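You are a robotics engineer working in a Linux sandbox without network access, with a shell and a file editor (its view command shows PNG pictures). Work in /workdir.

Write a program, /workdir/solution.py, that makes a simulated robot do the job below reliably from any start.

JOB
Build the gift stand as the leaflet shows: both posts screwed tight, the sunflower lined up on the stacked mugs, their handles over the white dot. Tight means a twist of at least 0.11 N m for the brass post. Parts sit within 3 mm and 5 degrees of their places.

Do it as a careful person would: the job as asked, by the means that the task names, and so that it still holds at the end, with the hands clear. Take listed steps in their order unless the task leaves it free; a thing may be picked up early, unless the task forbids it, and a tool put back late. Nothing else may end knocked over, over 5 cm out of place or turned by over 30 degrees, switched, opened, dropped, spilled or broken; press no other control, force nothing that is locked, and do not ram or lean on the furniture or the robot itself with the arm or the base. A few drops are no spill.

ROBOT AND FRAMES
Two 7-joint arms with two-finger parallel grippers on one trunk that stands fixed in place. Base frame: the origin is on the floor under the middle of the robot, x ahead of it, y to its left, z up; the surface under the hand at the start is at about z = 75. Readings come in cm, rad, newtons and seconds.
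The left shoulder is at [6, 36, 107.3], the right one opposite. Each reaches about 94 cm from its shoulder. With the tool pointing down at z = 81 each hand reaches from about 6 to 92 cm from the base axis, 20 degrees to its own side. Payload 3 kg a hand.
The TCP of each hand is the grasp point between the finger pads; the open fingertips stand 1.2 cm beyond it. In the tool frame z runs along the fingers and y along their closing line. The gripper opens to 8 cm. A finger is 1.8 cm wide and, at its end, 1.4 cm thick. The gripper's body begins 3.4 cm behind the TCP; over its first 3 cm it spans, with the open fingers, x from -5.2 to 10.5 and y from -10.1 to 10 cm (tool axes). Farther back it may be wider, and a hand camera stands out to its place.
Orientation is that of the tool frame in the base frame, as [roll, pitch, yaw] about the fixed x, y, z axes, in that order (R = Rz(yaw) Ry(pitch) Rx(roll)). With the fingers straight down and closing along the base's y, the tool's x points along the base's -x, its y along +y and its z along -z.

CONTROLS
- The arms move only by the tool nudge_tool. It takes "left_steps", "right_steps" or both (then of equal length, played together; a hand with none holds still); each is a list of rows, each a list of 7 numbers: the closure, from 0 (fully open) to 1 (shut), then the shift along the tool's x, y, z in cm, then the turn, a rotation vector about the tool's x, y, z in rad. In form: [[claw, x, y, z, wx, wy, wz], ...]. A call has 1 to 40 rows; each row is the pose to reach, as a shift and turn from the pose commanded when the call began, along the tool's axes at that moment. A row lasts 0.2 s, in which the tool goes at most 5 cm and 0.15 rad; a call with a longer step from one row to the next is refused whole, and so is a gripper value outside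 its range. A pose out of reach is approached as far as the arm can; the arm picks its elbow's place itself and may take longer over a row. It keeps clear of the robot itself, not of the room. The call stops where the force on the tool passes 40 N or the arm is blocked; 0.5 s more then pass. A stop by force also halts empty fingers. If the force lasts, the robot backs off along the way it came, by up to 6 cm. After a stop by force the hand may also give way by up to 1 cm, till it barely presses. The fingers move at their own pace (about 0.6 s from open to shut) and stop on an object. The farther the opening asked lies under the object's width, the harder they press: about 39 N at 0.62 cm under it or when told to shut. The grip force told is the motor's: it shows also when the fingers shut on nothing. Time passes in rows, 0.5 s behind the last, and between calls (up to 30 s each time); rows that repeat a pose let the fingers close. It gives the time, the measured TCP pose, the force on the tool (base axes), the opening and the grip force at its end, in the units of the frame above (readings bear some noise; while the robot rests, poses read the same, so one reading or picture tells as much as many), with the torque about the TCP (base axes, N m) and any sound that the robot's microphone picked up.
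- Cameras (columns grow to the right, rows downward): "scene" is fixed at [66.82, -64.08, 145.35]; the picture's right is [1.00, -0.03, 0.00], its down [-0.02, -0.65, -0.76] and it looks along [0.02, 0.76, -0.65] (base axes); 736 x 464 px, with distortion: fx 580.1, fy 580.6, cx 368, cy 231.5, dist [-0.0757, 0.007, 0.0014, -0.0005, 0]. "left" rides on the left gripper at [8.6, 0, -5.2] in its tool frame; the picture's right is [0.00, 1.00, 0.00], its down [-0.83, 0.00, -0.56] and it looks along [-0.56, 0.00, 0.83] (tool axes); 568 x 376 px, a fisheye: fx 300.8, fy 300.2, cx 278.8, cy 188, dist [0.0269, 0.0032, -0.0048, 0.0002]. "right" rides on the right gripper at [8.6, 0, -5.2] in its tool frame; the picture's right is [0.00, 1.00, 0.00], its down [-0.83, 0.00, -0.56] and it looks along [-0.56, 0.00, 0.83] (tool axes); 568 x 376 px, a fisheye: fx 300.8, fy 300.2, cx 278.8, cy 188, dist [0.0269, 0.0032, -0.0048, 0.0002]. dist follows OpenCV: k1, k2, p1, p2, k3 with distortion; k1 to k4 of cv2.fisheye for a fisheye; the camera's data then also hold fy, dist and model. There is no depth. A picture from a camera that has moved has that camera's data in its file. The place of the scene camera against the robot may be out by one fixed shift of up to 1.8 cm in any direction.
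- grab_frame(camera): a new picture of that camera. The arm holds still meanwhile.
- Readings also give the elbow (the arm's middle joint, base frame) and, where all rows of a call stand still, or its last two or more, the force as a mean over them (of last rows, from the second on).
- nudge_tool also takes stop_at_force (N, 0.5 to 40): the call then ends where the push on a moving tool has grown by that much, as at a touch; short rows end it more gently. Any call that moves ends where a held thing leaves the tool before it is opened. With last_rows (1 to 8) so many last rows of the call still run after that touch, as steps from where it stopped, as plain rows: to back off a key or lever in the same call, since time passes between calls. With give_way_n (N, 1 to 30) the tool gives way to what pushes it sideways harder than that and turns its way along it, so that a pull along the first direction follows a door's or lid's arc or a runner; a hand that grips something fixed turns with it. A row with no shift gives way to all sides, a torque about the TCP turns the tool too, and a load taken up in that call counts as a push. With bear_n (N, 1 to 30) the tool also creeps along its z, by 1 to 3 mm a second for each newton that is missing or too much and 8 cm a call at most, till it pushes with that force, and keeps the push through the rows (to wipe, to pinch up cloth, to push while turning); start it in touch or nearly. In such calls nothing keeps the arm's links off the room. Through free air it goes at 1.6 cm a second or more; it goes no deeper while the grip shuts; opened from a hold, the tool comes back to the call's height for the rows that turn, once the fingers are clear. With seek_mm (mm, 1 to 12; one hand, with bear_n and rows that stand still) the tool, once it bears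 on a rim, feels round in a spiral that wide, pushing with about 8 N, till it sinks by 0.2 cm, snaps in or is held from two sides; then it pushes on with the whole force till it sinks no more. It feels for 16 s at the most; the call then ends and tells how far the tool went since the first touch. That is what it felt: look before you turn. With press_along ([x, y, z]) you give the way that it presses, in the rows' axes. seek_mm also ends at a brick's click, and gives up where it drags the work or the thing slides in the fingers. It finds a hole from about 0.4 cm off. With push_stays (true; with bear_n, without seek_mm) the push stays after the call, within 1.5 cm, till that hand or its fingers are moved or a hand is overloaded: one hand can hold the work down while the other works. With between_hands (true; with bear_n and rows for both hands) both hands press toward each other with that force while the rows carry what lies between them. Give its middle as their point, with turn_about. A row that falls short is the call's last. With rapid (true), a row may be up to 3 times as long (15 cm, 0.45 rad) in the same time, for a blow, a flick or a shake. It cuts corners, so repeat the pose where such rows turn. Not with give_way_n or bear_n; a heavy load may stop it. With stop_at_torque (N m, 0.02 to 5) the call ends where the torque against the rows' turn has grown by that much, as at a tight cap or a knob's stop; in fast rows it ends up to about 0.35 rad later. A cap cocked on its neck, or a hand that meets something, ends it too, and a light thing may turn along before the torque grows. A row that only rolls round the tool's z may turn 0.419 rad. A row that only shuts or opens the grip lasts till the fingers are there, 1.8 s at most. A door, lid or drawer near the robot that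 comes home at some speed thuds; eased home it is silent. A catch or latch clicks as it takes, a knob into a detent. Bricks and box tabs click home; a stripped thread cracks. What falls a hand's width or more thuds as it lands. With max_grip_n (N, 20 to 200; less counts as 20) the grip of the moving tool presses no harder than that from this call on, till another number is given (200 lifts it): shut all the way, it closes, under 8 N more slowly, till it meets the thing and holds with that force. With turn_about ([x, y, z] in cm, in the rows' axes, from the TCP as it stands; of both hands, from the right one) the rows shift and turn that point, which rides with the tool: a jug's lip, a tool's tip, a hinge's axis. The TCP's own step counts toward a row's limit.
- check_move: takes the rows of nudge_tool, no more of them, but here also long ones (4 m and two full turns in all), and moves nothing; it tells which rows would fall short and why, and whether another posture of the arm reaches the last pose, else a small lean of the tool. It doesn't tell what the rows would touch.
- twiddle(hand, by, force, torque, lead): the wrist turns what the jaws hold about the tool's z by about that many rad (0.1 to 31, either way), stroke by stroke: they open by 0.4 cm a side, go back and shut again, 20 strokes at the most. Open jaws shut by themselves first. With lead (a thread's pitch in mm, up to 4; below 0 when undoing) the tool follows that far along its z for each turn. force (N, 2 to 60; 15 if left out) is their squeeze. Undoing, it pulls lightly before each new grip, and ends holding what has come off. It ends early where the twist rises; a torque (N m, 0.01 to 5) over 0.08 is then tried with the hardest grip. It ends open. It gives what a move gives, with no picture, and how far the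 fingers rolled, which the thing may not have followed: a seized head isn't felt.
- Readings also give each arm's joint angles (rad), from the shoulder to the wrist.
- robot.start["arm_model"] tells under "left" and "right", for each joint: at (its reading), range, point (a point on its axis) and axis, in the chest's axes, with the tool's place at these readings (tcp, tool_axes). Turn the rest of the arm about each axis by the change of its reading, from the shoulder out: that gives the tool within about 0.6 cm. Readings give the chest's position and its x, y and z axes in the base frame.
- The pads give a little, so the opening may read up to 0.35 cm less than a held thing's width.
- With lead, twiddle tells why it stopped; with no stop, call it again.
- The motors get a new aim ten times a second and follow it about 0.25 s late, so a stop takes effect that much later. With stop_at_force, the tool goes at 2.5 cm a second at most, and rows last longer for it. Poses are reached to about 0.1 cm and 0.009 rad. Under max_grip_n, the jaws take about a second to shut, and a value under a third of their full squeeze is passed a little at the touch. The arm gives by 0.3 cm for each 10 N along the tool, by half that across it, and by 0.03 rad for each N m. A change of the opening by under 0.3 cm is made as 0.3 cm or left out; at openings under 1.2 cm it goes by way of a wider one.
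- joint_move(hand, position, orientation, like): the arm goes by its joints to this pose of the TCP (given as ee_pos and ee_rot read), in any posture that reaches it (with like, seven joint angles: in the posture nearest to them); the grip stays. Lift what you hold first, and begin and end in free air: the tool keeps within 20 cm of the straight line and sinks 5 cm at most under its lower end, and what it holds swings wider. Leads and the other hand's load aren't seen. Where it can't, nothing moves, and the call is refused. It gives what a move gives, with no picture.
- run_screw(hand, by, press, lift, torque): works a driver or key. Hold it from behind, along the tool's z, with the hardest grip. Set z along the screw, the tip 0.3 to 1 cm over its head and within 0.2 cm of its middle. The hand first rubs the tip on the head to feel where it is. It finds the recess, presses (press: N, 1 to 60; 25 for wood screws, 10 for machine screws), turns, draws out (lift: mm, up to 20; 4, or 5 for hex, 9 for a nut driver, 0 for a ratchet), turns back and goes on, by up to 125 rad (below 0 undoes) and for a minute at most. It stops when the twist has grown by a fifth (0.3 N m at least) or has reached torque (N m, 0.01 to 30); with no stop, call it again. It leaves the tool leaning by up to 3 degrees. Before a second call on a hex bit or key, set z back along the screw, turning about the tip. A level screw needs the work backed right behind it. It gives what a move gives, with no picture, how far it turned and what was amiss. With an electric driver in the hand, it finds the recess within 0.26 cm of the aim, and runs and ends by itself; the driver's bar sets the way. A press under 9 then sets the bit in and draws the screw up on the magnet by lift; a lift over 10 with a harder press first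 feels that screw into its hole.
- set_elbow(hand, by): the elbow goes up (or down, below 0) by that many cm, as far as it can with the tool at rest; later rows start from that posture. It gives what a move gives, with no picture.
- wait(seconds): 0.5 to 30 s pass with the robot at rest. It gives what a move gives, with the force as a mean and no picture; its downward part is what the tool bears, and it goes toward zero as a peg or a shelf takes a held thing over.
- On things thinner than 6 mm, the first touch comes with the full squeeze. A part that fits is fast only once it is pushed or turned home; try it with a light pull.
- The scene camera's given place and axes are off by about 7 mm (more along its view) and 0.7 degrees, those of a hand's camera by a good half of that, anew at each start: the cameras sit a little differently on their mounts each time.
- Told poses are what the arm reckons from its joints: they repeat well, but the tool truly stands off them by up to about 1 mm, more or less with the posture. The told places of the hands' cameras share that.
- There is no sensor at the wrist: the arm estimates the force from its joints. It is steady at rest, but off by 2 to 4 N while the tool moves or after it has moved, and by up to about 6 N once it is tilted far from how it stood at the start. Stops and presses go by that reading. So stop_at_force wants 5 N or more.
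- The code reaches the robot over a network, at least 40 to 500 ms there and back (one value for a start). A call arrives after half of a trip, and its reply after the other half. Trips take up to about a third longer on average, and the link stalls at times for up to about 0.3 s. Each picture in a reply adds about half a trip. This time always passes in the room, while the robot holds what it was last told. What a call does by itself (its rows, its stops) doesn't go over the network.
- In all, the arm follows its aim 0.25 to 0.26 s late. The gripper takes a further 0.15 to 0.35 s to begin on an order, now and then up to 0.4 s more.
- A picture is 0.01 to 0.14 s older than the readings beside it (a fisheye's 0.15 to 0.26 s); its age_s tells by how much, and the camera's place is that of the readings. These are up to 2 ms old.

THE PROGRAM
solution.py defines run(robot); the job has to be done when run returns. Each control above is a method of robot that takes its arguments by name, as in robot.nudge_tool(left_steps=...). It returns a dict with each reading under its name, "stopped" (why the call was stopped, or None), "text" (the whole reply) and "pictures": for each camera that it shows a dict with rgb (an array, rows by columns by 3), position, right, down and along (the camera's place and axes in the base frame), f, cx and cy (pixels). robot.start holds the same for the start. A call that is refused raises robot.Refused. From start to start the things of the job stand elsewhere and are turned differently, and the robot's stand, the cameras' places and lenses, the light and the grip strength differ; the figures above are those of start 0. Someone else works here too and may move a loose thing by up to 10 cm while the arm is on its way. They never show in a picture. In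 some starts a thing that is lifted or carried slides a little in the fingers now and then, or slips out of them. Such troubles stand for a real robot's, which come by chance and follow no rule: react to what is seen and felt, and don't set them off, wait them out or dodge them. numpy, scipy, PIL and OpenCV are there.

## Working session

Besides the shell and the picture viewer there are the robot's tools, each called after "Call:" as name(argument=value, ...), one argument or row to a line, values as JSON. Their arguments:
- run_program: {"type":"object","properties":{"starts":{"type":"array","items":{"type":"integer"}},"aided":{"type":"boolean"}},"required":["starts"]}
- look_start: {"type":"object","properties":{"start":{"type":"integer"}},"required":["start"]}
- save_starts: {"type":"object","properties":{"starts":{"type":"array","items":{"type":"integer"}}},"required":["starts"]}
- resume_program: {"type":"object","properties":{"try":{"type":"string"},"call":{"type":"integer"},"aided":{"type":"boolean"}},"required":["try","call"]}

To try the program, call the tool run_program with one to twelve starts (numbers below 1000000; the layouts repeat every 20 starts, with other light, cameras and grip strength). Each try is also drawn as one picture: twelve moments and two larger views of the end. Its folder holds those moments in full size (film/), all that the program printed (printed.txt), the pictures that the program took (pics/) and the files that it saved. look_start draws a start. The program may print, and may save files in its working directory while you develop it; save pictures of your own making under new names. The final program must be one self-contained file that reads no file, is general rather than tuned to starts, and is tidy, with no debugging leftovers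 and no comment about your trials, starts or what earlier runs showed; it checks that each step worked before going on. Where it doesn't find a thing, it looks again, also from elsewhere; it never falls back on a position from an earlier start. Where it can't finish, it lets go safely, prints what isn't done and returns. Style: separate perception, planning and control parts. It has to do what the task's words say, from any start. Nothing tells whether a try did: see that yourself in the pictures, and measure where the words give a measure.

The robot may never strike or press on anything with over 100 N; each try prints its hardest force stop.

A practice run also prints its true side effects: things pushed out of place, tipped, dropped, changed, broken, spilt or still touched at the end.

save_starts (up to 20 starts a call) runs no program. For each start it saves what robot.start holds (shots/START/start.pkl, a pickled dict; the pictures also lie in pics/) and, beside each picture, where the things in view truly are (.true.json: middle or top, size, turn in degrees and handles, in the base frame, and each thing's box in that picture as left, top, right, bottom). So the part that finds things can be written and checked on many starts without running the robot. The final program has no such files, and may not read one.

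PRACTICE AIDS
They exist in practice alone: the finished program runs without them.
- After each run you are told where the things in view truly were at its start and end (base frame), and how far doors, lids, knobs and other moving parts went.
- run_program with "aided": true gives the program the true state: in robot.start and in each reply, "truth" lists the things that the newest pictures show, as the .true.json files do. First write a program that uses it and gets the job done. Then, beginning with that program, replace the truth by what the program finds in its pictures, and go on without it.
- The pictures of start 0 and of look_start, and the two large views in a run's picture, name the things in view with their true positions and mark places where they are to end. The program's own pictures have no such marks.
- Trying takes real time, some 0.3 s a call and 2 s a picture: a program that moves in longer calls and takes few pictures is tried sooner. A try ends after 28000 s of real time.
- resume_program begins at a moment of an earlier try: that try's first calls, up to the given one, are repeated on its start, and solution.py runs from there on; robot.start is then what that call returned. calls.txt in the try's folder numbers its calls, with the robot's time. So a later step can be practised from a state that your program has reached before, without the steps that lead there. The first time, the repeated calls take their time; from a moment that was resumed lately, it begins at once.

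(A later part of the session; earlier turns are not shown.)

```bash
cd /workdir; cat src/e_scene.py
```

```text
# ======================================================================================
# Perception: finding the kit
# ======================================================================================

TABLE_GUESS = np.array([76.0, 0.0, 75.0])
TABLE_REACH = (24, 42)
MOUNT_FREEDOM = freedom((0.4, 0.4, 0.8), 0.01)
SCENE_FREEDOM = freedom(1.0, 0.012)
POSE_FREEDOM = freedom(0.06, 0.001)


def sweep(views, shape, frame, reach, span, step):
    """Guesses for a thing that rests within a reach and a turn of a pose."""
    frames = spins(frame, span, min(0.25, (step + step ** 2) / shape.radius))
    return guesses(views, shape, frames, lattice(reach, step), step)


def settled(views, thing, tilt=0.0):
    return refitted(views, thing, on_level(thing.frame, tilt=tilt), (4, 3, 2, 2, 2))


def settle(views, thing, tilt=0.0):
    return support(views, settled(views, thing, tilt))


def free_of(others, thing, found):
    """Those of some guesses in which a thing does not reach into the points of others."""
    return (guess for guess in found if separation(thing.at(guess[1]), others, 0) > -0.75)


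def narrowed(views, thing, coarse, span, count):
    """Makes the first of some coarse guesses finer, and gives the best few of them as things."""
    others = surface_of(other for other in views[0].things.values() if other.name != thing.name)
    pool = list(itertools.islice(free_of(others, thing, coarse), 10 * count))
    for nearby, keep in ((1.3, 3 * count), (3.5, count)):
        sweeps = ((sweep(views, thing.shape, frame, nearby, span, 0.25), frame) for _, frame in pool)
        finer, pool = [next(free_of(others, thing, found), (-1, frame)) for found, frame in sweeps], []
        for guess in best_first(finer):
            if len(pool) < keep and all(gap(guess[1], frame)[0] > 1 for _, frame in pool):
                pool.append(guess)
    return [thing.at(frame) for _, frame in pool]


def candidates(views, thing, reach, span=np.pi):
    """Where the pictures may show a thing around its resting pose, as (support, thing), the best first."""
    coarse = sweep(views, thing.shape, thing.frame, reach, span, 0.8)
    found = narrowed(views, thing, coarse, min(span, 1.5 / thing.shape.radius), 6)
    return best_first([(settle(views, other), other) for other in found])


def mug_name(views, mug):
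    """Names a mug by the hue of its inner wall."""
    wall = apply(mug.frame, circle((0, 0, 4.0), 4.6, 24)["centre"])
    colours = []
    for view in views:
        seen = view.sees(wall, mug.name) & (np.sum((apply(mug.frame, 4 * Z) - wall) * (view.eye - wall), 1) > 0)
        colours += list(view.sample(view.project(wall)[None])[0][seen])
    hue = cv2.cvtColor(np.float32([[np.median(colours or [ANY], axis=0)]]), cv2.COLOR_RGB2HSV)[0, 0, 0]
    return min(MUG_HUES, key=lambda name: abs(wrap(hue - MUG_HUES[name], 360)))


def find_handle(views, mug, least_turn=0.0):
    """Turns a mug about its axis if its handle shows better elsewhere; one that should show and doesn't counts less."""
    def merit(frame):
        return np.sum(hits(views, Thing(mug.name, HANDLE, frame), 3) - 0.55) + 2 * (gap(frame, mug.frame)[1] < 0.01)

    best = max(spins(mug.frame, np.pi, 0.05, mug.frame[:3, 2]), key=merit)
    if gap(best, mug.frame)[1] > least_turn:
        mug.frame = best


def find_bowl(views, spoon):
    """Turns a spoon about its axis if its bowl clearly shows better so."""
    contest(views, spoon, [spoon.at(at) for at in (spoon.frame, *spins(spoon.frame, 1.6, 0.2, spoon.frame[:3, 2]))])


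def find_base(views):
    return candidates(views, Thing("base", BASE, upright(TABLE_GUESS + BASE_HEIGHT * Z)), TABLE_REACH)[0][1]


def fit_mounts(views, base):
    """Fits the hand cameras' mounts and the base to the edges of the base and of the finger pads."""
    mounts = {view.mount: MOUNT_FREEDOM for view in views}
    pads = [(View(view.picture, view.tool, view.mount, [], {}), Thing("pads", PADS, view.tool)) for view in views]
    pairs = [(view, base) for view in views]
    for item in (*mounts, *(view.offset for view in views)):
        item.frame = pose()
    fit(pairs, {**mounts, base: on_level(base.frame)}, (14, 14, 12, 10, 8, 6, 5, 4, 3))
    loose = {**mounts, base: freedom(1, (0.001, 0.001, 0.05)), **{view.offset: POSE_FREEDOM for view in views}}
    fit(pairs, loose, (3, 2, 2))
    for view in views:
        view.offset.frame = pose()
    fit(pairs + pads, loose, (8, 6, 5, 4, 3, 2, 2, 2))


def calibrate(views):
    """Gives the base if the cameras can be fitted to it. It takes a first fit to tell its front from its back."""
    for _ in range(2):
        base = find_base(views)
        fit_mounts(views, base)
    if support(views, base) > 0.8:
        return base
    for view in views:
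        view.mount.frame = pose()


def assembly(carrier, things):
    """One shape for things that keep their places about a carrier."""
    back = inverse(carrier.frame)
    return Shape(carrier.shape.solids, *(moved(thing.shape.outline, back @ thing.frame) for thing in things))


def calibrate_fixed(view):
    """Fits the fixed camera's mount to the things that the hands' cameras have found."""
    base, things = view.things["base"], view.things.values()
    seen = next(sweep([view], assembly(base, things), base.frame, 6, 0.02, 0.3))[1][:3, 3]
    shift, sight = base.position - seen, unit(seen - view.eye)
    view.mount.frame = pose((shift - sight * np.dot(shift, sight)) @ view.told[:3, :3])
    fit([(view, thing) for thing in things], {view.mount: SCENE_FREEDOM}, (6, 5, 4, 4, 3, 3, 2, 2))


def find_rack(views, things, name, middle):
    """Adds a rack, and those of its missing parts that show in it."""
    shape, kind, part_shape, places = RACKS[name]
    if name not in things:
        filled = Shape(shape.solids, shape.outline, *(moved(part_shape.outline[::3], pose(at)) for at in places))
        score, rack = candidates(views, Thing(name, filled, middle), TABLE_REACH, np.pi / 2)[0]
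        if score < 0.4:
            return
        things[name] = Thing(name, shape, rack.frame)
    missing = [part for part in (f"{kind} {n + 1}" for n in range(len(places))) if part not in things]
    frames = [things[name].frame @ pose(at) for at in places]
    frames = [frame for frame in frames
              if all(gap(frame, other.frame)[0] > 1 for other in things.values() if other.shape is part_shape)]
    if missing:
        parts = [Thing(f"place {n}", part_shape, frame) for n, frame in enumerate(frames)]
        things.update({part.name: part for part in parts})
        scores = [settle(views, part, 0.03) for part in parts]
        for part in parts:
            del things[part.name]
        shown = [part for score, part in zip(scores, parts) if score > max(0.3, sorted(scores)[-len(missing)] - 1e-6)]
        for part, found in zip(missing, shown):
            things[part] = Thing(part, part_shape, found.frame)
            things[part].ride(things[name])


def mugs_near(views, mug, reach):
    """The mugs that show around a resting pose, as (support, mug) named by their hues, the best first."""
    found = []
    for score, other in candidates(views, mug, reach, 0):
        if score > 0.3:
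            find_handle(views, other)
        score, other.name = settle(views, other), mug_name(views, other)
        found.append((score, other))
    return best_first(found)


def bars_near(views, frame, table, reach):
    """Where the bar may lie around a pose, on the table or on its rest, as (support, bar), the best first."""
    frames = [shifted(frame, (table + height - frame[2, 3]) * Z) for height in (0, 1.2)]
    return best_first([found for at in frames for found in candidates(views, Thing("bar", BAR, at), reach, np.pi / 2)])


def find_kit(views, things):
    """Adds what the views show of the kit and is not yet among the things; the base must be there."""
    base = things["base"]
    table = base.position[2] - BASE_HEIGHT
    middle = upright([*TABLE_GUESS[:2], table])
    for name in RACKS:
        find_rack(views, things, name, middle)
    if not all(name in things for name in MUG_HUES):
        for score, mug in mugs_near(views, Thing("mug", MUG, middle), TABLE_REACH):
            if score > 0.5:
                things.setdefault(mug.name, mug)
    if "bar" not in things:
        score, bar = bars_near(views, middle, table, TABLE_REACH)[0]
        if score > 0.7:
            things["bar"] = bar
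    if "rest" not in things:
        score, rest = candidates(views, Thing("rest", BAR_REST, middle), TABLE_REACH)[0]
        if score > 0.8:
            things["rest"] = rest
        elif "bar" in things and things["bar"].position[2] > table + 0.6:
            things["rest"] = Thing("rest", Shape([block(6, 16, -1.2, 0)]), things["bar"].frame)
    if "leaflet" not in things:
        behind = pose(base.position + [18, 0, -BASE_HEIGHT], rot(Y * LEAFLET_LEAN))
        score, leaflet = candidates(views, Thing("leaflet", LEAFLET, behind), (10, 20), 0.35)[0]
        if score > 0.5:
            things["leaflet"] = leaflet


# ======================================================================================
# Perception: keeping track of what was found. Each function tells how well the views bear its result out.
# ======================================================================================

# The play of a part in its seat: the turns to try, and how uncertain each is about the part's axes.
SEAT_PLAY = {POST: ([0.1 * X, 0.1 * Y], (0.02, 0.02, 0.001)),
             MUG: ([0.1 * X, 0.1 * Y, 0.2 * Z], (0.02, 0.02, 0.1)),
             COASTER: ([0.055 * X, 0.11 * X], (0.03, 0.005, 0.01)),
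             BAR: ([0.1 * Y, 0.05 * X], (0.01, 0.02, 0.01)),
             SPOON: ([0.1 * X, 0.1 * Y], (0.02, 0.02, 0.001))}


def metal_views(views, part):
    """For a part of steel or brass: the views with only what is thin and more or less blue than its surroundings."""
    sign = {SPOON: 1, POST: -1}.get(part.shape)
    views = [copy.copy(view) for view in views if sign]
    for view in views:
        red, _, blue = cv2.split(view.image)
        thin = cv2.morphologyEx(sign * (blue - red) / (blue + red + 0.1), cv2.MORPH_TOPHAT, np.ones((25, 25)))
        view.image, view.grains = np.clip(thin - 0.07, 0, 0.25)[..., None] * np.float32(0.7 * sign * MORE_BLUE), {}
    return views


def track_carrier(views, carrier):
    """Refits the base, a rack or the bar with what it carries, and brings the other views in line with the first."""
    if carrier.carrier:
        score = track_carrier(views, carrier.carrier)
        refitted(views, carrier, freedom(0.1, 0.005), (3, 2, 2))
        return score
    group = [thing for thing in views[0].things.values() if carrier in thing.bearers()]

    def refit(frame):
        carrier.frame = frame
        for view in views:
            view.offset.frame = pose()
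        loose = {carrier: freedom((0.3, 0.3, 0.05), (0.0005, 0.0005, 0.02)),
                 **{view.offset: freedom(0.15, 0.001) for view in views[1:]}}
        fit([(view, thing) for view in views for thing in group], loose, (8, 6, 4, 3, 2, 2))
        carrier.frame = upright(carrier.position, yaw_of(carrier.frame))
        return belief(views, *group), carrier.frame

    score, frame = refit(carrier.frame)
    if score < 0.4:
        elsewhere = itertools.islice(sweep(views, assembly(carrier, group), frame, 11, 0.6, 0.5), 3)
        other = best_first([refit(guess) for _, guess in elsewhere])[0]
        score, frame = other if other[0] > 0.6 else refit(frame)
    carrier.frame = frame
    return score


def track_resting(views, part):
    """Refits a part that rests on the table, near where it is thought to be."""
    start, metal = part.frame, metal_views(views, part)
    views = views + metal
    nearby = itertools.islice(sweep(views, part.shape, start, 1.5, 0.2 * (part.shape is not MUG), 0.15), 3)
    contest(views, part, [settled(views, part.at(frame)) for frame in (start, *(guess for _, guess in nearby))])
    if part.shape is MUG and gap(start, part.frame)[0] > 0.4:
        find_handle(views, part)
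    return max(settle(views, part), 1.3 * support(metal, part))


def track_held(views, part):
    """Refits a part in the fingers of the hand that took the first view, where it may have slid."""
    tool = views[0].tool

    def rival(frame, shift, turn):
        loose = freedom((shift, 0.08, shift), (0.015, turn, 0.015), inverse(frame) @ tool)
        return refitted(views, part.at(frame), loose)

    frames = spins(part.frame, 0.7, 0.25 / part.shape.radius, tool[:3, 1], tool[:3, 3])
    slid = guesses(views, part.shape, frames, lattice(2.5, 0.2, tool[:3, 0], tool[:3, 2]), 0.2)
    rivals = [rival(frame, 0.3, 0.05) for _, frame in itertools.islice(slid, 4)]
    return contest(views, part, [rival(part.frame, 0.08, 0.01), *rivals])


def track_seated(views, part, seat):
    """Refits a part that should have the pose of its seat, but may lean or still be where it was last seen."""
    turns, looseness = SEAT_PLAY[part.shape]
    askew = [seat @ pose(rotation=rot(sign * turn)) for turn in turns for sign in (1, -1)]
    rivals = [refitted(views, part.at(frame), freedom(0.12, looseness)) for frame in (seat, part.frame, *askew)]
    contest(views, part, [*rivals, part.at(seat)] if part.shape is COASTER else [part.at(seat), *rivals])
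    if part.shape is MUG:
        find_handle(views, part, 0.5)
    return belief(views, part)


# ======================================================================================
# Perception: finding a part again after it fell or was moved
# ======================================================================================

RELIEF_CELL, OVERHANG = 0.3, 4.0

# The ranges of the tilt about its own x, in degrees, in which a part may come to rest.
REPOSES = {POST: [(0, 0), (30, 150)], SPOON: [(30, 150)], COASTER: [(15, 165)], BAR: [(-45, 45)],
           MUG: [(-35, 35), (45, 45), (90, 90)]}


def relief(things, table):
    """Gives a function that tells the height of what a part could lie on under each of some points."""
    heights = np.full((1024, 1024), table, np.float32)

    def cells(points):
        return np.int32((points[..., :2] - TABLE_GUESS[:2]) / RELIEF_CELL + len(heights) / 2 + 0.5)

    solids = [apply(thing.frame, solid.corners()) for thing in things for solid in thing.shape.solids]
    for corners in sorted(solids, key=lambda corners: corners[:, 2].max()):
        if corners[:, 2].min() < table + OVERHANG:
            cv2.fillConvexPoly(heights, cv2.convexHull(cells(corners)), corners[:, 2].max())
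    return lambda points: cv2.remap(heights, np.int16(cells(points)), None, cv2.INTER_NEAREST)


def landings(shape, ground, places):
    """Yields, as (attitude, places of the centre), the ways in which a shape lies lowest over some places."""
    points = shape.surface[::len(shape.surface) // 50]
    step = min(0.25, 1.2 / shape.radius)
    for yaw, (low, high) in itertools.product(np.arange(0, 2 * np.pi, step), REPOSES[shape]):
        tilts = np.linspace(low, high, 1 + 2 * int((high - low) * DEG / step / 2)) * DEG
        attitudes = [pose(rotation=rot(Z * yaw) @ rot(X * tilt)) @ pose(-shape.centre) for tilt in tilts]
        levels = np.array([(ground(places[:, None] + body) - body[:, 2]).max(1)
                           for body in (apply(attitude, points) for attitude in attitudes)])
        lowest = np.argmin(levels, axis=0)
        for index in np.unique(lowest):
            yield attitudes[index], (places + np.outer(levels[index], Z))[lowest == index]


def fall_guesses(views, shape, ground, places):
    """Yields poses that differ in which a shape may have come to rest, as (agreement, pose), the best first."""
    ways = list(landings(shape, ground, places))
    scores = np.concatenate([agreement(views, shape, [attitude], centres, 0.8)[0] for attitude, centres in ways])
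    attitudes = np.float32([attitude for attitude, centres in ways for _ in centres])
    centres = np.concatenate([centres for _, centres in ways])
    while scores.max() > -np.inf:
        index = np.argmax(scores)
        yield scores[index], shifted(attitudes[index], centres[index])
        near = np.flatnonzero(np.linalg.norm(centres - centres[index], axis=1) < 1.3)
        scores[near[attitudes[near, :3, 2] @ attitudes[index, :3, 2] > 0.5]] = -np.inf


def loosely_fitted(views, part):
    return refitted(views, part, freedom(0.5, 0.1, pose(part.shape.centre)), (6, 4, 3, 2, 2))


def free_seats(things, part):
    """The part in each seat, in its rack or on the stand, that no other one is in."""
    seats = [(name, pose(at)) for name, (*_, shape, places) in RACKS.items() if shape is part.shape for at in places]
    seats += [(step_of(part.name).carrier, place) for place in step_of(part.name).places]
    seated = [Thing(part.name, part.shape, place, things[name]) for name, place in seats if name in things]
    return [one for one in seated if is_single(things, one)]


def in_seats(views, part):
    """The part in each free seat in which the views show it."""
    return [one for one in free_seats(views[0].things, part)
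            if min(track_seated(views, one, one.frame), support(views, one)) > 0.45]


def fallen(views, part, reach):
    """The part in each pose within a reach of where it last was in which the views show it."""
    things, metal = views[0].things, metal_views(views, part)
    ground = relief([thing for thing in things.values() if thing is not part], things["base"].position[2] - BASE_HEIGHT)
    coarse = fall_guesses(metal or views, part.shape, ground, part.centre * (1, 1, 0) + lattice(reach, 0.8))
    found = narrowed(metal or views, part, coarse, 1.5 / part.shape.radius, 14 if part.shape is SPOON else 7)
    found = [loosely_fitted(metal or views, one) for one in (part.at(part.frame), *found)]
    return [one for one in found if is_single(things, one) and support(metal or views, one) > (0.4 if metal else 0.52)]


def is_single(things, part):
    """Whether a part is not just another one of its kind, in that one's place."""
    return all(np.linalg.norm(part.centre - other.centre) > 1.2 for other in things.values()
               if other.shape is part.shape and other.name != part.name)


def find_part(views, part, reach):
    """Looks for a part in its seats or else within a reach of where it last was; tells whether it was found."""
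    found = in_seats(views, part) or fallen(views, part, reach)
    found = [one for one in found if part.shape is not MUG or mug_name(views, one) == part.name]
    if not found:
        return False
    views = views + metal_views(views, part) * (found[0].carrier is None)
    best = max(found, key=lambda one: evidence(views, one))
    if part.shape is MUG:
        find_handle(views, best)
    if part.shape is SPOON:
        find_bowl(views, best)
    frame, part.carrier = (best if best.carrier else loosely_fitted(views, best)).frame, best.carrier
    part.frame = frame if tilt_of(frame) > 0.035 else upright(frame[:3, 3], yaw_of(frame))
    return True
```

```bash
cd /workdir; head -c 600 runs/038_start151/calls.txt; echo; tail -n 330 runs/038_start151/calls.txt | cut -c1-110 | awk '{printf "%s | ", $0} NR%2==0{print ""}'; ls runs/038_start151/pics | tail -100 | tr '\n' ' '
```

```text
1 1.5 s wait
2 1.6 s grab_frame
3 3.1 s wait
4 3.3 s grab_frame
5 3.5 s grab_frame
6 11.6 s check_move
7 14.6 s nudge_tool
8 15.2 s check_move
9 18.2 s nudge_tool
10 19.7 s wait
11 19.8 s grab_frame
12 20.4 s check_move
13 24.7 s nudge_tool
14 26.1 s wait
15 26.2 s grab_frame
16 27.0 s check_move
17 31.8 s nudge_tool
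18 33.2 s wait
19 33.3 s grab_frame
20 34.0 s check_move
21 36.5 s nudge_tool
22 37.9 s wait
23 38.0 s grab_frame
24 38.8 s check_move
25 42.1 s nudge_tool
26 42.8 s check_move
27 46.9 s nudge_tool
28 48.3 s wait
29 48.4 s grab_frame
30 49.0 s check_move
31 52.7 s nudge_tool
32 54
485 1018.3 s check_move | 486 1022.3 s nudge_tool | 
487 1023.8 s wait | 488 1023.9 s grab_frame | 
489 1028.1 s check_move | 490 1032.9 s nudge_tool | 
491 1036.8 s nudge_tool | 492 1038.3 s wait | 
493 1038.4 s grab_frame | 494 1039.9 s nudge_tool | 
495 1042.7 s nudge_tool | 496 1044.6 s nudge_tool | 
497 1046.7 s nudge_tool | 498 1047.3 s check_move | 
499 1050.9 s nudge_tool | 500 1052.0 s check_move | 
501 1056.1 s nudge_tool | 502 1057.5 s wait | 
503 1057.6 s grab_frame | 504 1059.1 s wait | 
505 1059.2 s grab_frame | 506 1062.9 s nudge_tool | 
507 1066.1 s nudge_tool | 508 1067.4 s nudge_tool | 
509 1070.2 s nudge_tool | 510 1071.6 s wait | 
511 1071.8 s grab_frame | 512 1073.2 s wait | 
513 1073.4 s grab_frame | 514 1082.7 s check_move | 
515 1086.5 s nudge_tool | 516 1086.8 s check_move | 
517 1089.4 s nudge_tool | 518 1090.8 s wait | 
519 1091.0 s grab_frame | 520 1092.5 s nudge_tool | 
521 1095.3 s nudge_tool | 522 1096.6 s nudge_tool | 
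523 1099.2 s nudge_tool | 524 1100.3 s check_move | 
525 1103.9 s nudge_tool | 526 1104.9 s check_move | 
527 1108.4 s nudge_tool | 528 1109.7 s nudge_tool | 
529 1111.1 s wait | 530 1111.2 s grab_frame | 
531 1112.7 s wait | 532 1112.8 s grab_frame | 
533 1116.7 s nudge_tool | 534 1120.2 s nudge_tool | 
535 1121.0 s nudge_tool | 536 1122.2 s nudge_tool | 
537 1125.1 s nudge_tool | 538 1126.5 s wait | 
539 1126.6 s grab_frame | 540 1128.1 s wait | 
541 1128.2 s grab_frame | 542 1132.4 s nudge_tool | 
543 1132.7 s check_move | 544 1136.1 s nudge_tool | 
545 1136.3 s check_move | 546 1140.6 s nudge_tool | 
547 1142.0 s wait | 548 1142.1 s grab_frame | 
549 1143.5 s nudge_tool | 550 1146.4 s nudge_tool | 
551 1147.6 s nudge_tool | 552 1150.2 s nudge_tool | 
553 1150.7 s check_move | 554 1153.7 s nudge_tool | 
555 1154.7 s check_move | 556 1157.3 s nudge_tool | 
557 1158.7 s wait | 558 1158.8 s grab_frame | 
559 1160.3 s wait | 560 1160.5 s grab_frame | 
561 1164.4 s nudge_tool | 562 1167.8 s nudge_tool | 
563 1168.8 s nudge_tool | 564 1170.3 s nudge_tool | 
565 1173.1 s nudge_tool | 566 1174.5 s wait | 
567 1174.7 s grab_frame | 568 1176.2 s wait | 
569 1176.3 s grab_frame | 570 1178.7 s check_move | 
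571 1183.6 s nudge_tool | 572 1183.8 s check_move | 
573 1186.5 s nudge_tool | 574 1187.9 s wait | 
575 1188.0 s grab_frame | 576 1189.4 s nudge_tool | 
577 1192.3 s nudge_tool | 578 1194.0 s nudge_tool | 
579 1196.7 s nudge_tool | 580 1197.5 s check_move | 
581 1201.7 s nudge_tool | 582 1202.4 s check_move | 
583 1207.4 s nudge_tool | 584 1208.8 s nudge_tool | 
585 1210.3 s wait | 586 1210.4 s grab_frame | 
587 1211.9 s wait | 588 1212.0 s grab_frame | 
589 1216.9 s nudge_tool | 590 1218.3 s nudge_tool | 
591 1219.8 s wait | 592 1219.9 s grab_frame | 
593 1220.1 s grab_frame | 594 1221.6 s check_move | 
595 1226.5 s nudge_tool | 596 1227.6 s check_move | 
597 1232.0 s nudge_tool | 598 1233.1 s check_move | 
599 1236.9 s nudge_tool | 600 1238.3 s wait | 
601 1238.4 s grab_frame | 602 1239.9 s wait | 
603 1240.0 s grab_frame | 604 1243.5 s nudge_tool | 
605 1245.7 s nudge_tool | 606 1248.2 s nudge_tool | 
607 1249.6 s wait | 608 1249.8 s grab_frame | 
609 1251.2 s wait | 610 1251.4 s grab_frame | 
611 1254.8 s nudge_tool | 612 1258.5 s nudge_tool | 
613 1260.0 s nudge_tool | 614 1262.8 s nudge_tool | 
615 1264.3 s wait | 616 1264.4 s grab_frame | 
617 1265.9 s wait | 618 1266.0 s grab_frame | 
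619 1268.6 s nudge_tool | 620 1269.0 s check_move | 
621 1272.8 s nudge_tool | 622 1273.0 s check_move | 
623 1274.0 s nudge_tool | 624 1275.4 s wait | 
625 1275.6 s grab_frame | 626 1277.0 s nudge_tool | 
627 1279.9 s nudge_tool | 628 1281.4 s nudge_tool | 
629 1284.1 s nudge_tool | 630 1284.8 s check_move | 
631 1288.7 s nudge_tool | 632 1289.4 s check_move | 
633 1294.1 s nudge_tool | 634 1295.5 s wait | 
635 1295.6 s grab_frame | 636 1297.1 s wait | 
637 1297.2 s grab_frame | 638 1301.4 s nudge_tool | 
639 1304.9 s nudge_tool | 640 1305.7 s nudge_tool | 
641 1307.2 s nudge_tool | 642 1310.1 s nudge_tool | 
643 1311.5 s wait | 644 1311.6 s grab_frame | 
645 1313.1 s wait | 646 1313.2 s grab_frame | 
647 1316.0 s nudge_tool | 648 1316.3 s check_move | 
649 1321.0 s nudge_tool | 650 1321.9 s check_move | 
651 1325.9 s nudge_tool | 652 1327.3 s wait | 
653 1327.4 s grab_frame | 654 1328.8 s nudge_tool | 
655 1331.6 s nudge_tool | 656 1333.4 s nudge_tool | 
657 1336.0 s nudge_tool | 658 1337.2 s check_move | 
659 1341.6 s nudge_tool | 660 1342.3 s check_move | 
661 1347.2 s nudge_tool | 662 1348.6 s wait | 
663 1348.7 s grab_frame | 664 1350.2 s wait | 
665 1350.3 s grab_frame | 666 1354.7 s nudge_tool | 
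667 1358.1 s nudge_tool | 668 1359.2 s nudge_tool | 
669 1360.7 s nudge_tool | 670 1363.5 s nudge_tool | 
671 1365.0 s wait | 672 1365.1 s grab_frame | 
673 1366.5 s wait | 674 1366.7 s grab_frame | 
675 1374.0 s nudge_tool | 676 1374.3 s check_move | 
677 1378.9 s nudge_tool | 678 1379.2 s check_move | 
679 1383.3 s nudge_tool | 680 1386.7 s nudge_tool | 
681 1388.1 s wait | 682 1388.2 s grab_frame | 
683 1389.6 s nudge_tool | 684 1392.2 s nudge_tool | 
685 1393.5 s nudge_tool | 686 1395.5 s nudge_tool | 
687 1396.5 s check_move | 688 1400.2 s nudge_tool | 
689 1400.8 s check_move | 690 1405.9 s nudge_tool | 
691 1407.4 s wait | 692 1407.5 s grab_frame | 
693 1409.0 s wait | 694 1409.1 s grab_frame | 
695 1413.2 s nudge_tool | 696 1417.8 s nudge_tool | 
697 1419.0 s nudge_tool | 698 1421.9 s nudge_tool | 
699 1423.3 s wait | 700 1423.4 s grab_frame | 
701 1424.9 s wait | 702 1425.0 s grab_frame | 
703 1428.4 s nudge_tool | 704 1428.8 s check_move | 
705 1433.8 s nudge_tool | 706 1434.5 s check_move | 
707 1439.6 s nudge_tool | 708 1441.0 s wait | 
709 1441.1 s grab_frame | 710 1442.5 s nudge_tool | 
711 1445.2 s nudge_tool | 712 1446.4 s nudge_tool | 
713 1450.2 s nudge_tool | 714 1450.6 s check_move | 
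715 1453.9 s nudge_tool | 716 1454.5 s check_move | 
717 1458.5 s nudge_tool | 718 1459.9 s wait | 
719 1460.0 s grab_frame | 720 1461.6 s wait | 
721 1461.7 s grab_frame | 722 1465.6 s nudge_tool | 
723 1472.8 s nudge_tool | 724 1473.8 s nudge_tool | 
725 1476.5 s nudge_tool | 726 1477.9 s wait | 
727 1478.0 s grab_frame | 728 1479.5 s wait | 
729 1479.6 s grab_frame | 730 1482.8 s nudge_tool | 
731 1483.1 s check_move | 732 1487.0 s nudge_tool | 
733 1487.3 s check_move | 734 1489.9 s nudge_tool | 
735 1491.3 s wait | 736 1491.5 s grab_frame | 
737 1492.8 s nudge_tool | 738 1495.4 s nudge_tool | 
739 1496.7 s nudge_tool | 740 1500.3 s nudge_tool | 
741 1500.7 s check_move | 742 1504.1 s nudge_tool | 
743 1504.7 s check_move | 744 1508.6 s nudge_tool | 
745 1510.0 s wait | 746 1510.1 s grab_frame | 
747 1511.6 s wait | 748 1511.7 s grab_frame | 
749 1515.7 s nudge_tool | 750 1522.9 s nudge_tool | 
751 1524.2 s nudge_tool | 752 1526.9 s nudge_tool | 
753 1528.3 s wait | 754 1528.4 s grab_frame | 
755 1529.9 s wait | 756 1530.0 s grab_frame | 
757 1534.2 s nudge_tool | 758 1534.5 s check_move | 
759 1538.3 s nudge_tool | 760 1538.6 s check_move | 
761 1541.0 s nudge_tool | 762 1542.5 s wait | 
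763 1542.6 s grab_frame | 764 1543.9 s nudge_tool | 
765 1546.5 s nudge_tool | 766 1548.1 s nudge_tool | 
767 1552.0 s nudge_tool | 768 1552.8 s check_move | 
769 1557.2 s nudge_tool | 770 1557.8 s check_move | 
771 1562.6 s nudge_tool | 772 1564.0 s wait | 
773 1564.1 s grab_frame | 774 1565.6 s wait | 
775 1565.8 s grab_frame | 776 1570.0 s nudge_tool | 
777 1577.6 s nudge_tool | 778 1578.6 s nudge_tool | 
779 1581.5 s nudge_tool | 780 1582.9 s wait | 
781 1583.0 s grab_frame | 782 1584.5 s wait | 
783 1584.6 s grab_frame | 784 1588.2 s nudge_tool | 
785 1588.6 s check_move | 786 1593.2 s nudge_tool | 
787 1593.5 s check_move | 788 1596.9 s nudge_tool | 
789 1598.4 s wait | 790 1598.5 s grab_frame | 
791 1599.7 s nudge_tool | 792 1602.5 s nudge_tool | 
793 1603.7 s nudge_tool | 794 1607.6 s nudge_tool | 
795 1608.0 s check_move | 796 1612.3 s nudge_tool | 
797 1612.9 s check_move | 798 1617.9 s nudge_tool | 
799 1619.3 s wait | 800 1619.4 s grab_frame | 
801 1620.9 s wait | 802 1621.0 s grab_frame | 
803 1625.1 s nudge_tool | 804 1632.3 s nudge_tool | 
805 1633.3 s nudge_tool | 806 1636.0 s nudge_tool | 
807 1637.4 s wait | 808 1637.5 s grab_frame | 
809 1639.0 s wait | 810 1639.1 s grab_frame | 
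811 1641.4 s check_move | 812 1645.0 s nudge_tool | 
813 1645.4 s check_move | 814 1650.2 s nudge_tool | 
609_right.json 609_right.png 611_left.json 611_left.png 618_right.json 618_right.png 620_left.json 620_left.png 626_left.json 626_left.png 638_left.json 638_left.png 640_right.json 640_right.png 644_left.json 644_left.png 645_scene.json 645_scene.png 653_left.json 653_left.png 655_right.json 655_right.png 660_left.json 660_left.png 662_right.json 662_right.png 668_left.json 668_left.png 670_right.json 670_right.png 677_left.json 677_left.png 688_left.json 688_left.png 690_right.json 690_right.png 697_left.json 697_left.png 699_right.json 699_right.png 706_left.json 706_left.png 716_left.json 716_left.png 718_right.json 718_right.png 726_left.json 726_left.png 728_right.json 728_right.png 736_left.json 736_left.png 746_left.json 746_left.png 748_right.json 748_right.png 754_left.json 754_left.png 756_right.json 756_right.png 764_left.json 764_left.png 774_left.json 774_left.png 776_right.json 776_right.png 782_left.json 782_left.png 784_right.json 784_right.png 791_left.json 791_left.png 802_left.json 802_left.png 804_right.json 804_right.png 810_left.json 810_left.png 812_right.json 812_right.png 819_left.json 819_left.png 829_left.json 829_left.png 831_right.json 831_right.png 837_left.json 837_left.png 840_right.json 840_right.png 847_left.json 847_left.png 857_left.json 857_left.png 859_right.json 859_right.png 865_left.json 865_left.png 867_right.json 867_right.png 
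```

```bash
cd /workdir; ls runs/038_start151/pics/*.png | xargs -n1 basename | tr '\n' ' '; echo; sed -n 300,515p runs/038_start151/calls.txt | awk '{printf "%s %s %s | ", $1,$2,substr($4,1,5)} NR%8==0{print ""}'; cat src/h_control.py
```

```text
000_left.png 000_right.png 000_scene.png 002_left.png 004_right.png 005_scene.png 013_left.png 018_left.png 023_left.png 028_left.png 035_right.png 040_right.png 045_right.png 050_right.png 054_scene.png 061_left.png 073_left.png 075_right.png 082_left.png 084_right.png 094_left.png 199_left.png 207_right.png 219_right.png 221_left.png 228_right.png 230_left.png 238_left.png 374_left.png 379_left.png 411_left.png 413_right.png 419_left.png 421_right.png 430_left.png 441_left.png 443_right.png 450_left.png 452_right.png 461_left.png 474_left.png 476_right.png 482_left.png 484_right.png 492_left.png 496_left.png 506_left.png 508_right.png 510_left.png 511_scene.png 519_left.png 521_right.png 527_left.png 529_right.png 536_left.png 542_left.png 552_left.png 554_right.png 560_left.png 562_right.png 569_right.png 580_right.png 582_left.png 589_right.png 591_left.png 598_right.png 609_right.png 611_left.png 618_right.png 620_left.png 626_left.png 638_left.png 640_right.png 644_left.png 645_scene.png 653_left.png 655_right.png 660_left.png 662_right.png 668_left.png 670_right.png 677_left.png 688_left.png 690_right.png 697_left.png 699_right.png 706_left.png 716_left.png 718_right.png 726_left.png 728_right.png 736_left.png 746_left.png 748_right.png 754_left.png 756_right.png 764_left.png 774_left.png 776_right.png 782_left.png 784_right.png 791_left.png 802_left.png 804_right.png 810_left.png 812_right.png 819_left.png 829_left.png 831_right.png 837_left.png 840_right.png 847_left.png 857_left.png 859_right.png 865_left.png 867_right.png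 
300 677.3 nudge | 301 678.4 wait | 302 679.7 nudge | 303 680.8 wait | 304 685.5 nudge | 305 686.6 wait | 306 687.6 nudge | 307 688.7 wait | 
308 693.8 nudge | 309 694.9 wait | 310 696.1 nudge | 311 697.2 wait | 312 701.9 nudge | 313 703.0 wait | 314 704.2 nudge | 315 705.4 wait | 
316 709.6 nudge | 317 710.7 wait | 318 711.9 nudge | 319 713.1 wait | 320 717.7 nudge | 321 718.9 wait | 322 719.9 nudge | 323 721.0 wait | 
324 726.2 nudge | 325 727.4 wait | 326 728.6 nudge | 327 729.7 wait | 328 730.9 nudge | 329 733.6 nudge | 330 735.0 wait | 331 735.1 grab_ | 
332 740.0 nudge | 333 740.5 check | 334 744.2 nudge | 335 745.6 wait | 336 745.7 grab_ | 337 747.1 nudge | 338 749.9 nudge | 339 751.9 nudge | 
340 753.9 nudge | 341 756.0 check | 342 760.0 nudge | 343 761.5 check | 344 761.9 check | 345 762.1 check | 346 762.4 check | 347 762.7 check | 
348 762.9 check | 349 763.2 check | 350 763.6 check | 351 763.8 check | 352 764.8 nudge | 353 766.9 joint | 354 767.3 check | 355 767.6 check | 
356 767.9 check | 357 768.1 check | 358 768.4 check | 359 768.7 check | 360 768.9 check | 361 769.3 check | 362 769.8 check | 363 774.2 nudge | 
364 775.3 nudge | 365 776.9 nudge | 366 778.3 wait | 367 778.4 grab_ | 368 780.0 wait | 369 780.1 grab_ | 370 783.6 nudge | 371 786.5 nudge | 
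372 787.8 nudge | 373 790.6 nudge | 374 792.0 wait | 375 792.1 grab_ | 376 793.6 wait | 377 793.8 grab_ | 378 799.9 nudge | 379 800.3 check | 
380 804.4 nudge | 381 809.8 check | 382 815.3 nudge | 383 817.5 nudge | 384 818.9 wait | 385 819.1 grab_ | 386 820.5 nudge | 387 823.1 nudge | 
388 824.9 nudge | 389 827.0 nudge | 390 827.6 check | 391 832.3 nudge | 392 837.3 nudge | 393 838.3 check | 394 842.1 nudge | 395 843.5 wait | 
396 843.6 grab_ | 397 845.1 wait | 398 845.3 grab_ | 399 849.3 nudge | 400 852.6 nudge | 401 853.9 nudge | 402 856.6 nudge | 403 858.0 wait | 
404 858.1 grab_ | 405 859.6 wait | 406 859.7 grab_ | 407 865.3 nudge | 408 865.6 check | 409 869.4 nudge | 410 871.9 check | 411 876.6 nudge | 
412 880.4 nudge | 413 884.9 nudge | 414 886.3 wait | 415 886.4 grab_ | 416 887.7 nudge | 417 890.4 nudge | 418 892.1 nudge | 419 894.1 nudge | 
420 895.8 check | 421 900.6 nudge | 422 904.5 nudge | 423 908.5 nudge | 424 909.6 check | 425 913.4 nudge | 426 914.9 wait | 427 915.0 grab_ | 
428 916.5 wait | 429 916.7 grab_ | 430 920.5 nudge | 431 924.0 nudge | 432 925.2 nudge | 433 928.1 nudge | 434 929.5 wait | 435 929.6 grab_ | 
436 931.1 wait | 437 931.2 grab_ | 438 941.4 nudge | 439 941.7 check | 440 945.6 nudge | 441 945.9 check | 442 947.8 nudge | 443 949.3 wait | 
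444 949.4 grab_ | 445 954.3 check | 446 955.7 nudge | 447 957.1 wait | 448 957.2 grab_ | 449 959.8 nudge | 450 962.4 nudge | 451 964.1 nudge | 
452 966.4 nudge | 453 966.7 check | 454 968.3 nudge | 455 969.4 check | 456 973.4 nudge | 457 974.8 wait | 458 974.9 grab_ | 459 976.4 wait | 
460 976.5 grab_ | 461 979.5 wait | 462 979.7 grab_ | 463 979.9 grab_ | 464 981.1 check | 465 985.0 nudge | 466 985.2 check | 467 986.8 nudge | 
468 987.7 check | 469 991.9 nudge | 470 993.4 wait | 471 993.5 grab_ | 472 995.0 wait | 473 995.1 grab_ | 474 998.5 nudge | 475 1001.0 nudge | 
476 1002.2 nudge | 477 1004.8 nudge | 478 1006.2 wait | 479 1006.4 grab_ | 480 1007.9 wait | 481 1008.0 grab_ | 482 1013.3 nudge | 483 1013.6 check | 
484 1017.8 nudge | 485 1018.3 check | 486 1022.3 nudge | 487 1023.8 wait | 488 1023.9 grab_ | 489 1028.1 check | 490 1032.9 nudge | 491 1036.8 nudge | 
492 1038.3 wait | 493 1038.4 grab_ | 494 1039.9 nudge | 495 1042.7 nudge | 496 1044.6 nudge | 497 1046.7 nudge | 498 1047.3 check | 499 1050.9 nudge | 
500 1052.0 check | 501 1056.1 nudge | 502 1057.5 wait | 503 1057.6 grab_ | 504 1059.1 wait | 505 1059.2 grab_ | 506 1062.9 nudge | 507 1066.1 nudge | 
508 1067.4 nudge | 509 1070.2 nudge | 510 1071.6 wait | 511 1071.8 grab_ | 512 1073.2 wait | 513 1073.4 grab_ | 514 1082.7 check | 515 1086.5 nudge | 


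# ======================================================================================
# Control: one hand
# ======================================================================================

MOST_ROWS, WIDEST_TURN = 40, 2.0
TRAVEL_STEP, TRAVEL_TURN = 3.0, 0.12
TOUCH_FORCE = 6.0
LEAST_PLAY = 0.08
STROKE_STEP, THREAD_TURNS, TIGHT_TWIST = 7.5 * DEG, 4, 0.13
GIVE = 0.02


class Mishap(Exception):
    """A step went wrong. Unless that is final, looking again and trying again may put it right."""

    def __init__(self, what, lost=None, final=False):
        super().__init__(what)
        self.lost, self.final = lost, final


class Hand:
    """Moves an arm by tool poses in the base frame, and keeps its latest readings.

    aim is the commanded pose, frame the measured one, and load the part that it holds with its grasp.
    """

    def __init__(self, robot, arm):
        self.robot, self.arm, self.mount = robot, arm, Offset()
        self.load, self.grasp, self.opening = None, None, FULL_OPENING
        self.read(robot.start)
        self.aim = self.frame

    def read(self, reply):
        position, angles, self.force, self.torque, self.width, self.joints, self.elbow = (
            reply[f"{self.arm.side}_{name}"]
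            for name in ("ee_pos", "ee_rot", "force", "wrist_torque", "grip_width", "joint angles", "elbow"))
        self.frame = pose(position, Rotation.from_euler("xyz", angles).as_matrix())
        self.stopped = reply.get("stopped")

    def parts(self, tool=None):
        return self.arm.parts(self.frame if tool is None else tool, self.width)

    def rows(self, poses, openings):
        """The poses as rows for the robot, with turns that grow on past half a revolution."""
        rows, turn = [], np.zeros(3)
        for step, opening in zip(inverse(self.aim) @ np.array(poses), openings):
            short = rotvec_of(step)
            turn = min(short, short - 2 * np.pi * unit(short), key=lambda other: np.linalg.norm(other - turn))
            rows.append([1 - opening / FULL_OPENING, *step[:3, 3].tolist(), *turn.tolist()])
        return {f"{self.arm.side}_steps": rows}

    def play(self, poses, openings=None, **options):
        """Goes through the poses; tells whether the last one was reached without a stop."""
        openings = openings or [self.opening] * len(poses)
        while poses:
            chunk = list(itertools.takewhile(lambda tool: gap(self.aim, tool)[1] < WIDEST_TURN, poses[:MOST_ROWS]))
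            poses, widths, openings = poses[len(chunk):], openings[:len(chunk)], openings[len(chunk):]
            self.read(self.robot.nudge_tool(**self.rows(chunk, widths), **options))
            self.aim = self.reached([self.aim, *chunk]) if self.stopped else chunk[-1]
            self.opening = widths[-1]
            self.check_load()
            distance, angle = gap(self.aim, self.frame)
            if distance > 0.6 or angle > 0.05:
                self.aim = self.frame
                return False
            if self.stopped:
                return False
        return True

    def check_load(self):
        if self.load and (self.width < self.grasp.width / 2 or "left the tool" in (self.stopped or "")):
            part = self.load
            self.unload()
            raise Mishap(f"the {part.name} slipped out of the fingers", lost=part)

    def take(self, part, grasp):
        """Notes a part as held by a grasp, with the fingers having centred it along their closing line."""
        miss = inverse(part.frame @ grasp.tool) @ self.frame
        held = grasp.tool @ pose(miss[:3, 3] * (1, 0, 1), rot(rotvec_of(miss) * Y))
        self.load, part.carrier, part.local = part, self, inverse(held)
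        self.grasp = replace(grasp, width=min(grasp.width, self.width))

    def unload(self):
        if self.load:
            self.load.ride(None)
        self.load = None

    def reached(self, path):
        """The pose on a path that is nearest to the measured one, which is what a stop leaves commanded."""
        poses = [between(a, b, share) for a, b in zip(path, path[1:]) for share in np.linspace(0, 1, 11)]
        return min(poses, key=lambda tool: np.dot(gap(tool, self.frame), (1, 10)))

    def rest(self):
        """Lets the arm come to rest, and brings the aim toward the pose that is then measured."""
        self.read(self.robot.wait(seconds=0.8))
        self.aim = between(self.aim, self.frame, 0.3)
        self.check_load()

    def grip(self, opening):
        if opening != self.opening:
            self.play([self.aim], [opening])

    def release(self, opening, retreat):
        self.unload()
        self.grip(opening)
        self.slide(shifted(self.aim, retreat), force=10.0)

    def wrench(self):
        """The level force on the tool and the torque about the vertical, at rest."""
        self.read(self.robot.wait(seconds=0.5))
        return np.r_[self.force[:2], self.torque[2]]

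    def bear(self, poses, force, **options):
        """Goes through poses while bearing down with a force."""
        self.play(poses, bear_n=force, press_along=(-Z @ self.aim[:3, :3]).tolist(), **options)
        self.aim = self.frame

    def slide(self, goal, step=0.5, force=None):
        """Goes straight to a pose, or until the push has grown by a force; tells whether it got there."""
        distance, angle = gap(self.aim, goal)
        count = int(max(distance / step, angle / (0.1 * min(step, 1)))) + 1
        poses = [between(self.aim, goal, share) for share in np.linspace(0, 1, count + 1)[1:]]
        return self.play(poses, **({"stop_at_force": force} if force else {}))

    def feel_down(self):
        """Lowers the fingertips a little further, till they touch, and eases them off."""
        self.slide(shifted(self.aim, -0.6 * Z), 0.06, TOUCH_FORCE)
        self.slide(shifted(self.aim, (self.frame[2, 3] + 0.04 - self.aim[2, 3]) * Z))

    def lift(self, height):
        if not self.slide(shifted(self.aim, height * Z), force=15.0):
            raise Mishap(f"the {self.load.name} did not come free")

    def lower(self, goal, seat):
        """Lowers the load into a seat, whose heights count from a tool pose; tells whether it went in."""
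        def seated():
            return self.frame[2, 3] - goal[2, 3] < seat.rest + 0.22

        heights = [seat.rim + 0.4]
        while heights[-1] > seat.last:
            sliding = seat.rest + 0.6 < heights[-1] < seat.rim - 0.4
            heights.append(max(heights[-1] - (0.3 if sliding else 0.1), seat.last))
        path = [shifted(goal, height * Z) for height in heights]
        if self.slide(path[0], 0.4, TOUCH_FORCE) and self.play(path[1:], stop_at_force=TOUCH_FORCE):
            return True
        if not self.stopped:
            raise Mishap(f"the {self.arm.side} arm does not reach down to the seat")
        if not seated() and seat.play < LEAST_PLAY and self.frame[2, 3] < path[0][2, 3]:
            self.bear([self.aim] * 2, 8.0, seek_mm=2)
        return seated()

    def set_down(self, table):
        """Lowers the load till it bears on something, and lets go."""
        height = apply(self.load.frame, self.load.shape.corners)[:, 2].min() - table
        self.slide(shifted(self.aim, -height * Z), 0.4, TOUCH_FORCE)
        self.unload()
        self.grip(min(self.width + 1, FULL_OPENING))

    def drag(self, drag):
        """Bears with the shut fingertips on a thing, draws it along, and rises off it."""
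        self.slide(shifted(drag.tool, 0.5 * Z), 0.5, TOUCH_FORCE)
        self.slide(shifted(drag.tool, -0.5 * Z), 0.1, TOUCH_FORCE)
        shares = np.linspace(0, 1, min(MOST_ROWS, int(np.linalg.norm(drag.shift) / 0.25)))
        self.bear([shifted(self.aim, share * drag.shift) for share in shares], TOUCH_FORCE)
        self.slide(shifted(self.aim, STAND_OFF * Z))

    def stroke(self, path, steps, grasp):
        """Turns a post by some steps of a path and lets go; gives the push and the twist that it bore back."""
        behind = min(range(len(path)), key=lambda index: gap(path[index], self.aim)[1])
        shut = [*path[:steps + 1], path[steps]]
        done = self.play([*path[behind::-1], *shut], [grasp.release] * (behind + 1) + [0.0] * len(shut))
        if not done or abs(self.width - grasp.width) > 0.5:
            raise Mishap("a stroke on the post went wrong")
        held = self.wrench()
        self.grip(grasp.release)
        return held - self.wrench()

    def tighten(self, path, grasp):
        """Screws in a post by strokes along a path of poses, a stroke step apart; tells whether it got tight.

        The path follows the post's push, so as to stay on its axis. Once the post is home, the fingers slip on it.
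        """
        longest, felt = len(path) - 1, 0
        running = [longest] * round(THREAD_TURNS * 2 * np.pi / STROKE_STEP / longest)
        tightening = [max(2, min(longest, 8) - count % 4) for count in range(24)]
        for count, steps in enumerate(running + tightening, 1 - len(running)):
            *push, twist = self.stroke(path, steps, grasp)
            path = [shifted(tool, GIVE * np.r_[push, 0]) for tool in path]
            felt += count > 0 and twist > TIGHT_TWIST
            if felt >= 2 and count >= 3:
                return True
        return False

    def along(self, waypoints):
        legs = zip([self.aim, *waypoints], waypoints)
        return [tool for start, end in legs for tool in (*self.arm.leg(start, end, TRAVEL_STEP, TRAVEL_TURN), end)]

    def reaches(self, poses):
        rows = self.rows(poses[::-(len(poses) // MOST_ROWS + 1)][::-1], itertools.repeat(self.opening))
        return "fall short" not in self.robot.check_move(**rows)["text"]

    def travel(self, goal, room):
        """Goes to a pose by a way that keeps clear of the room; tells whether there was one."""
        ways = routes(room, self.arm, self.aim, goal, self.width, self.load)
        paths = (self.along(waypoints) for waypoints in itertools.islice(ways, 8))
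        path = next(filter(self.reaches, paths), None)
        if path and not self.play(path):
            raise Mishap(f"the {self.arm.side} arm was stopped on its way")
        return path is not None

    def twisted(self):
        """Whether the shoulder or the wrist stands the wrong way round, or the elbow is not where plans expect it."""
        astray = np.linalg.norm(self.elbow - self.arm.posture(self.frame).elbow)
        return abs(self.joints[0]) > 2 or self.joints[5] < SINGULAR_BEND or astray > 24

    def untwist(self, goal):
        """Goes by the joints, through free air, to a pose in which the elbow is up."""
        like = [0.0, 0.0, 0.0, 2.2, 0.0, 1.0, -float(self.arm.posture(goal).roll)]
        angles = Rotation.from_matrix(goal[:3, :3]).as_euler("xyz").tolist()
        with contextlib.suppress(self.robot.Refused):
            self.read(self.robot.joint_move(
                hand=self.arm.side, position=goal[:3, 3].tolist(), orientation=angles, like=like))
            self.aim = self.frame
            self.check_load()
```

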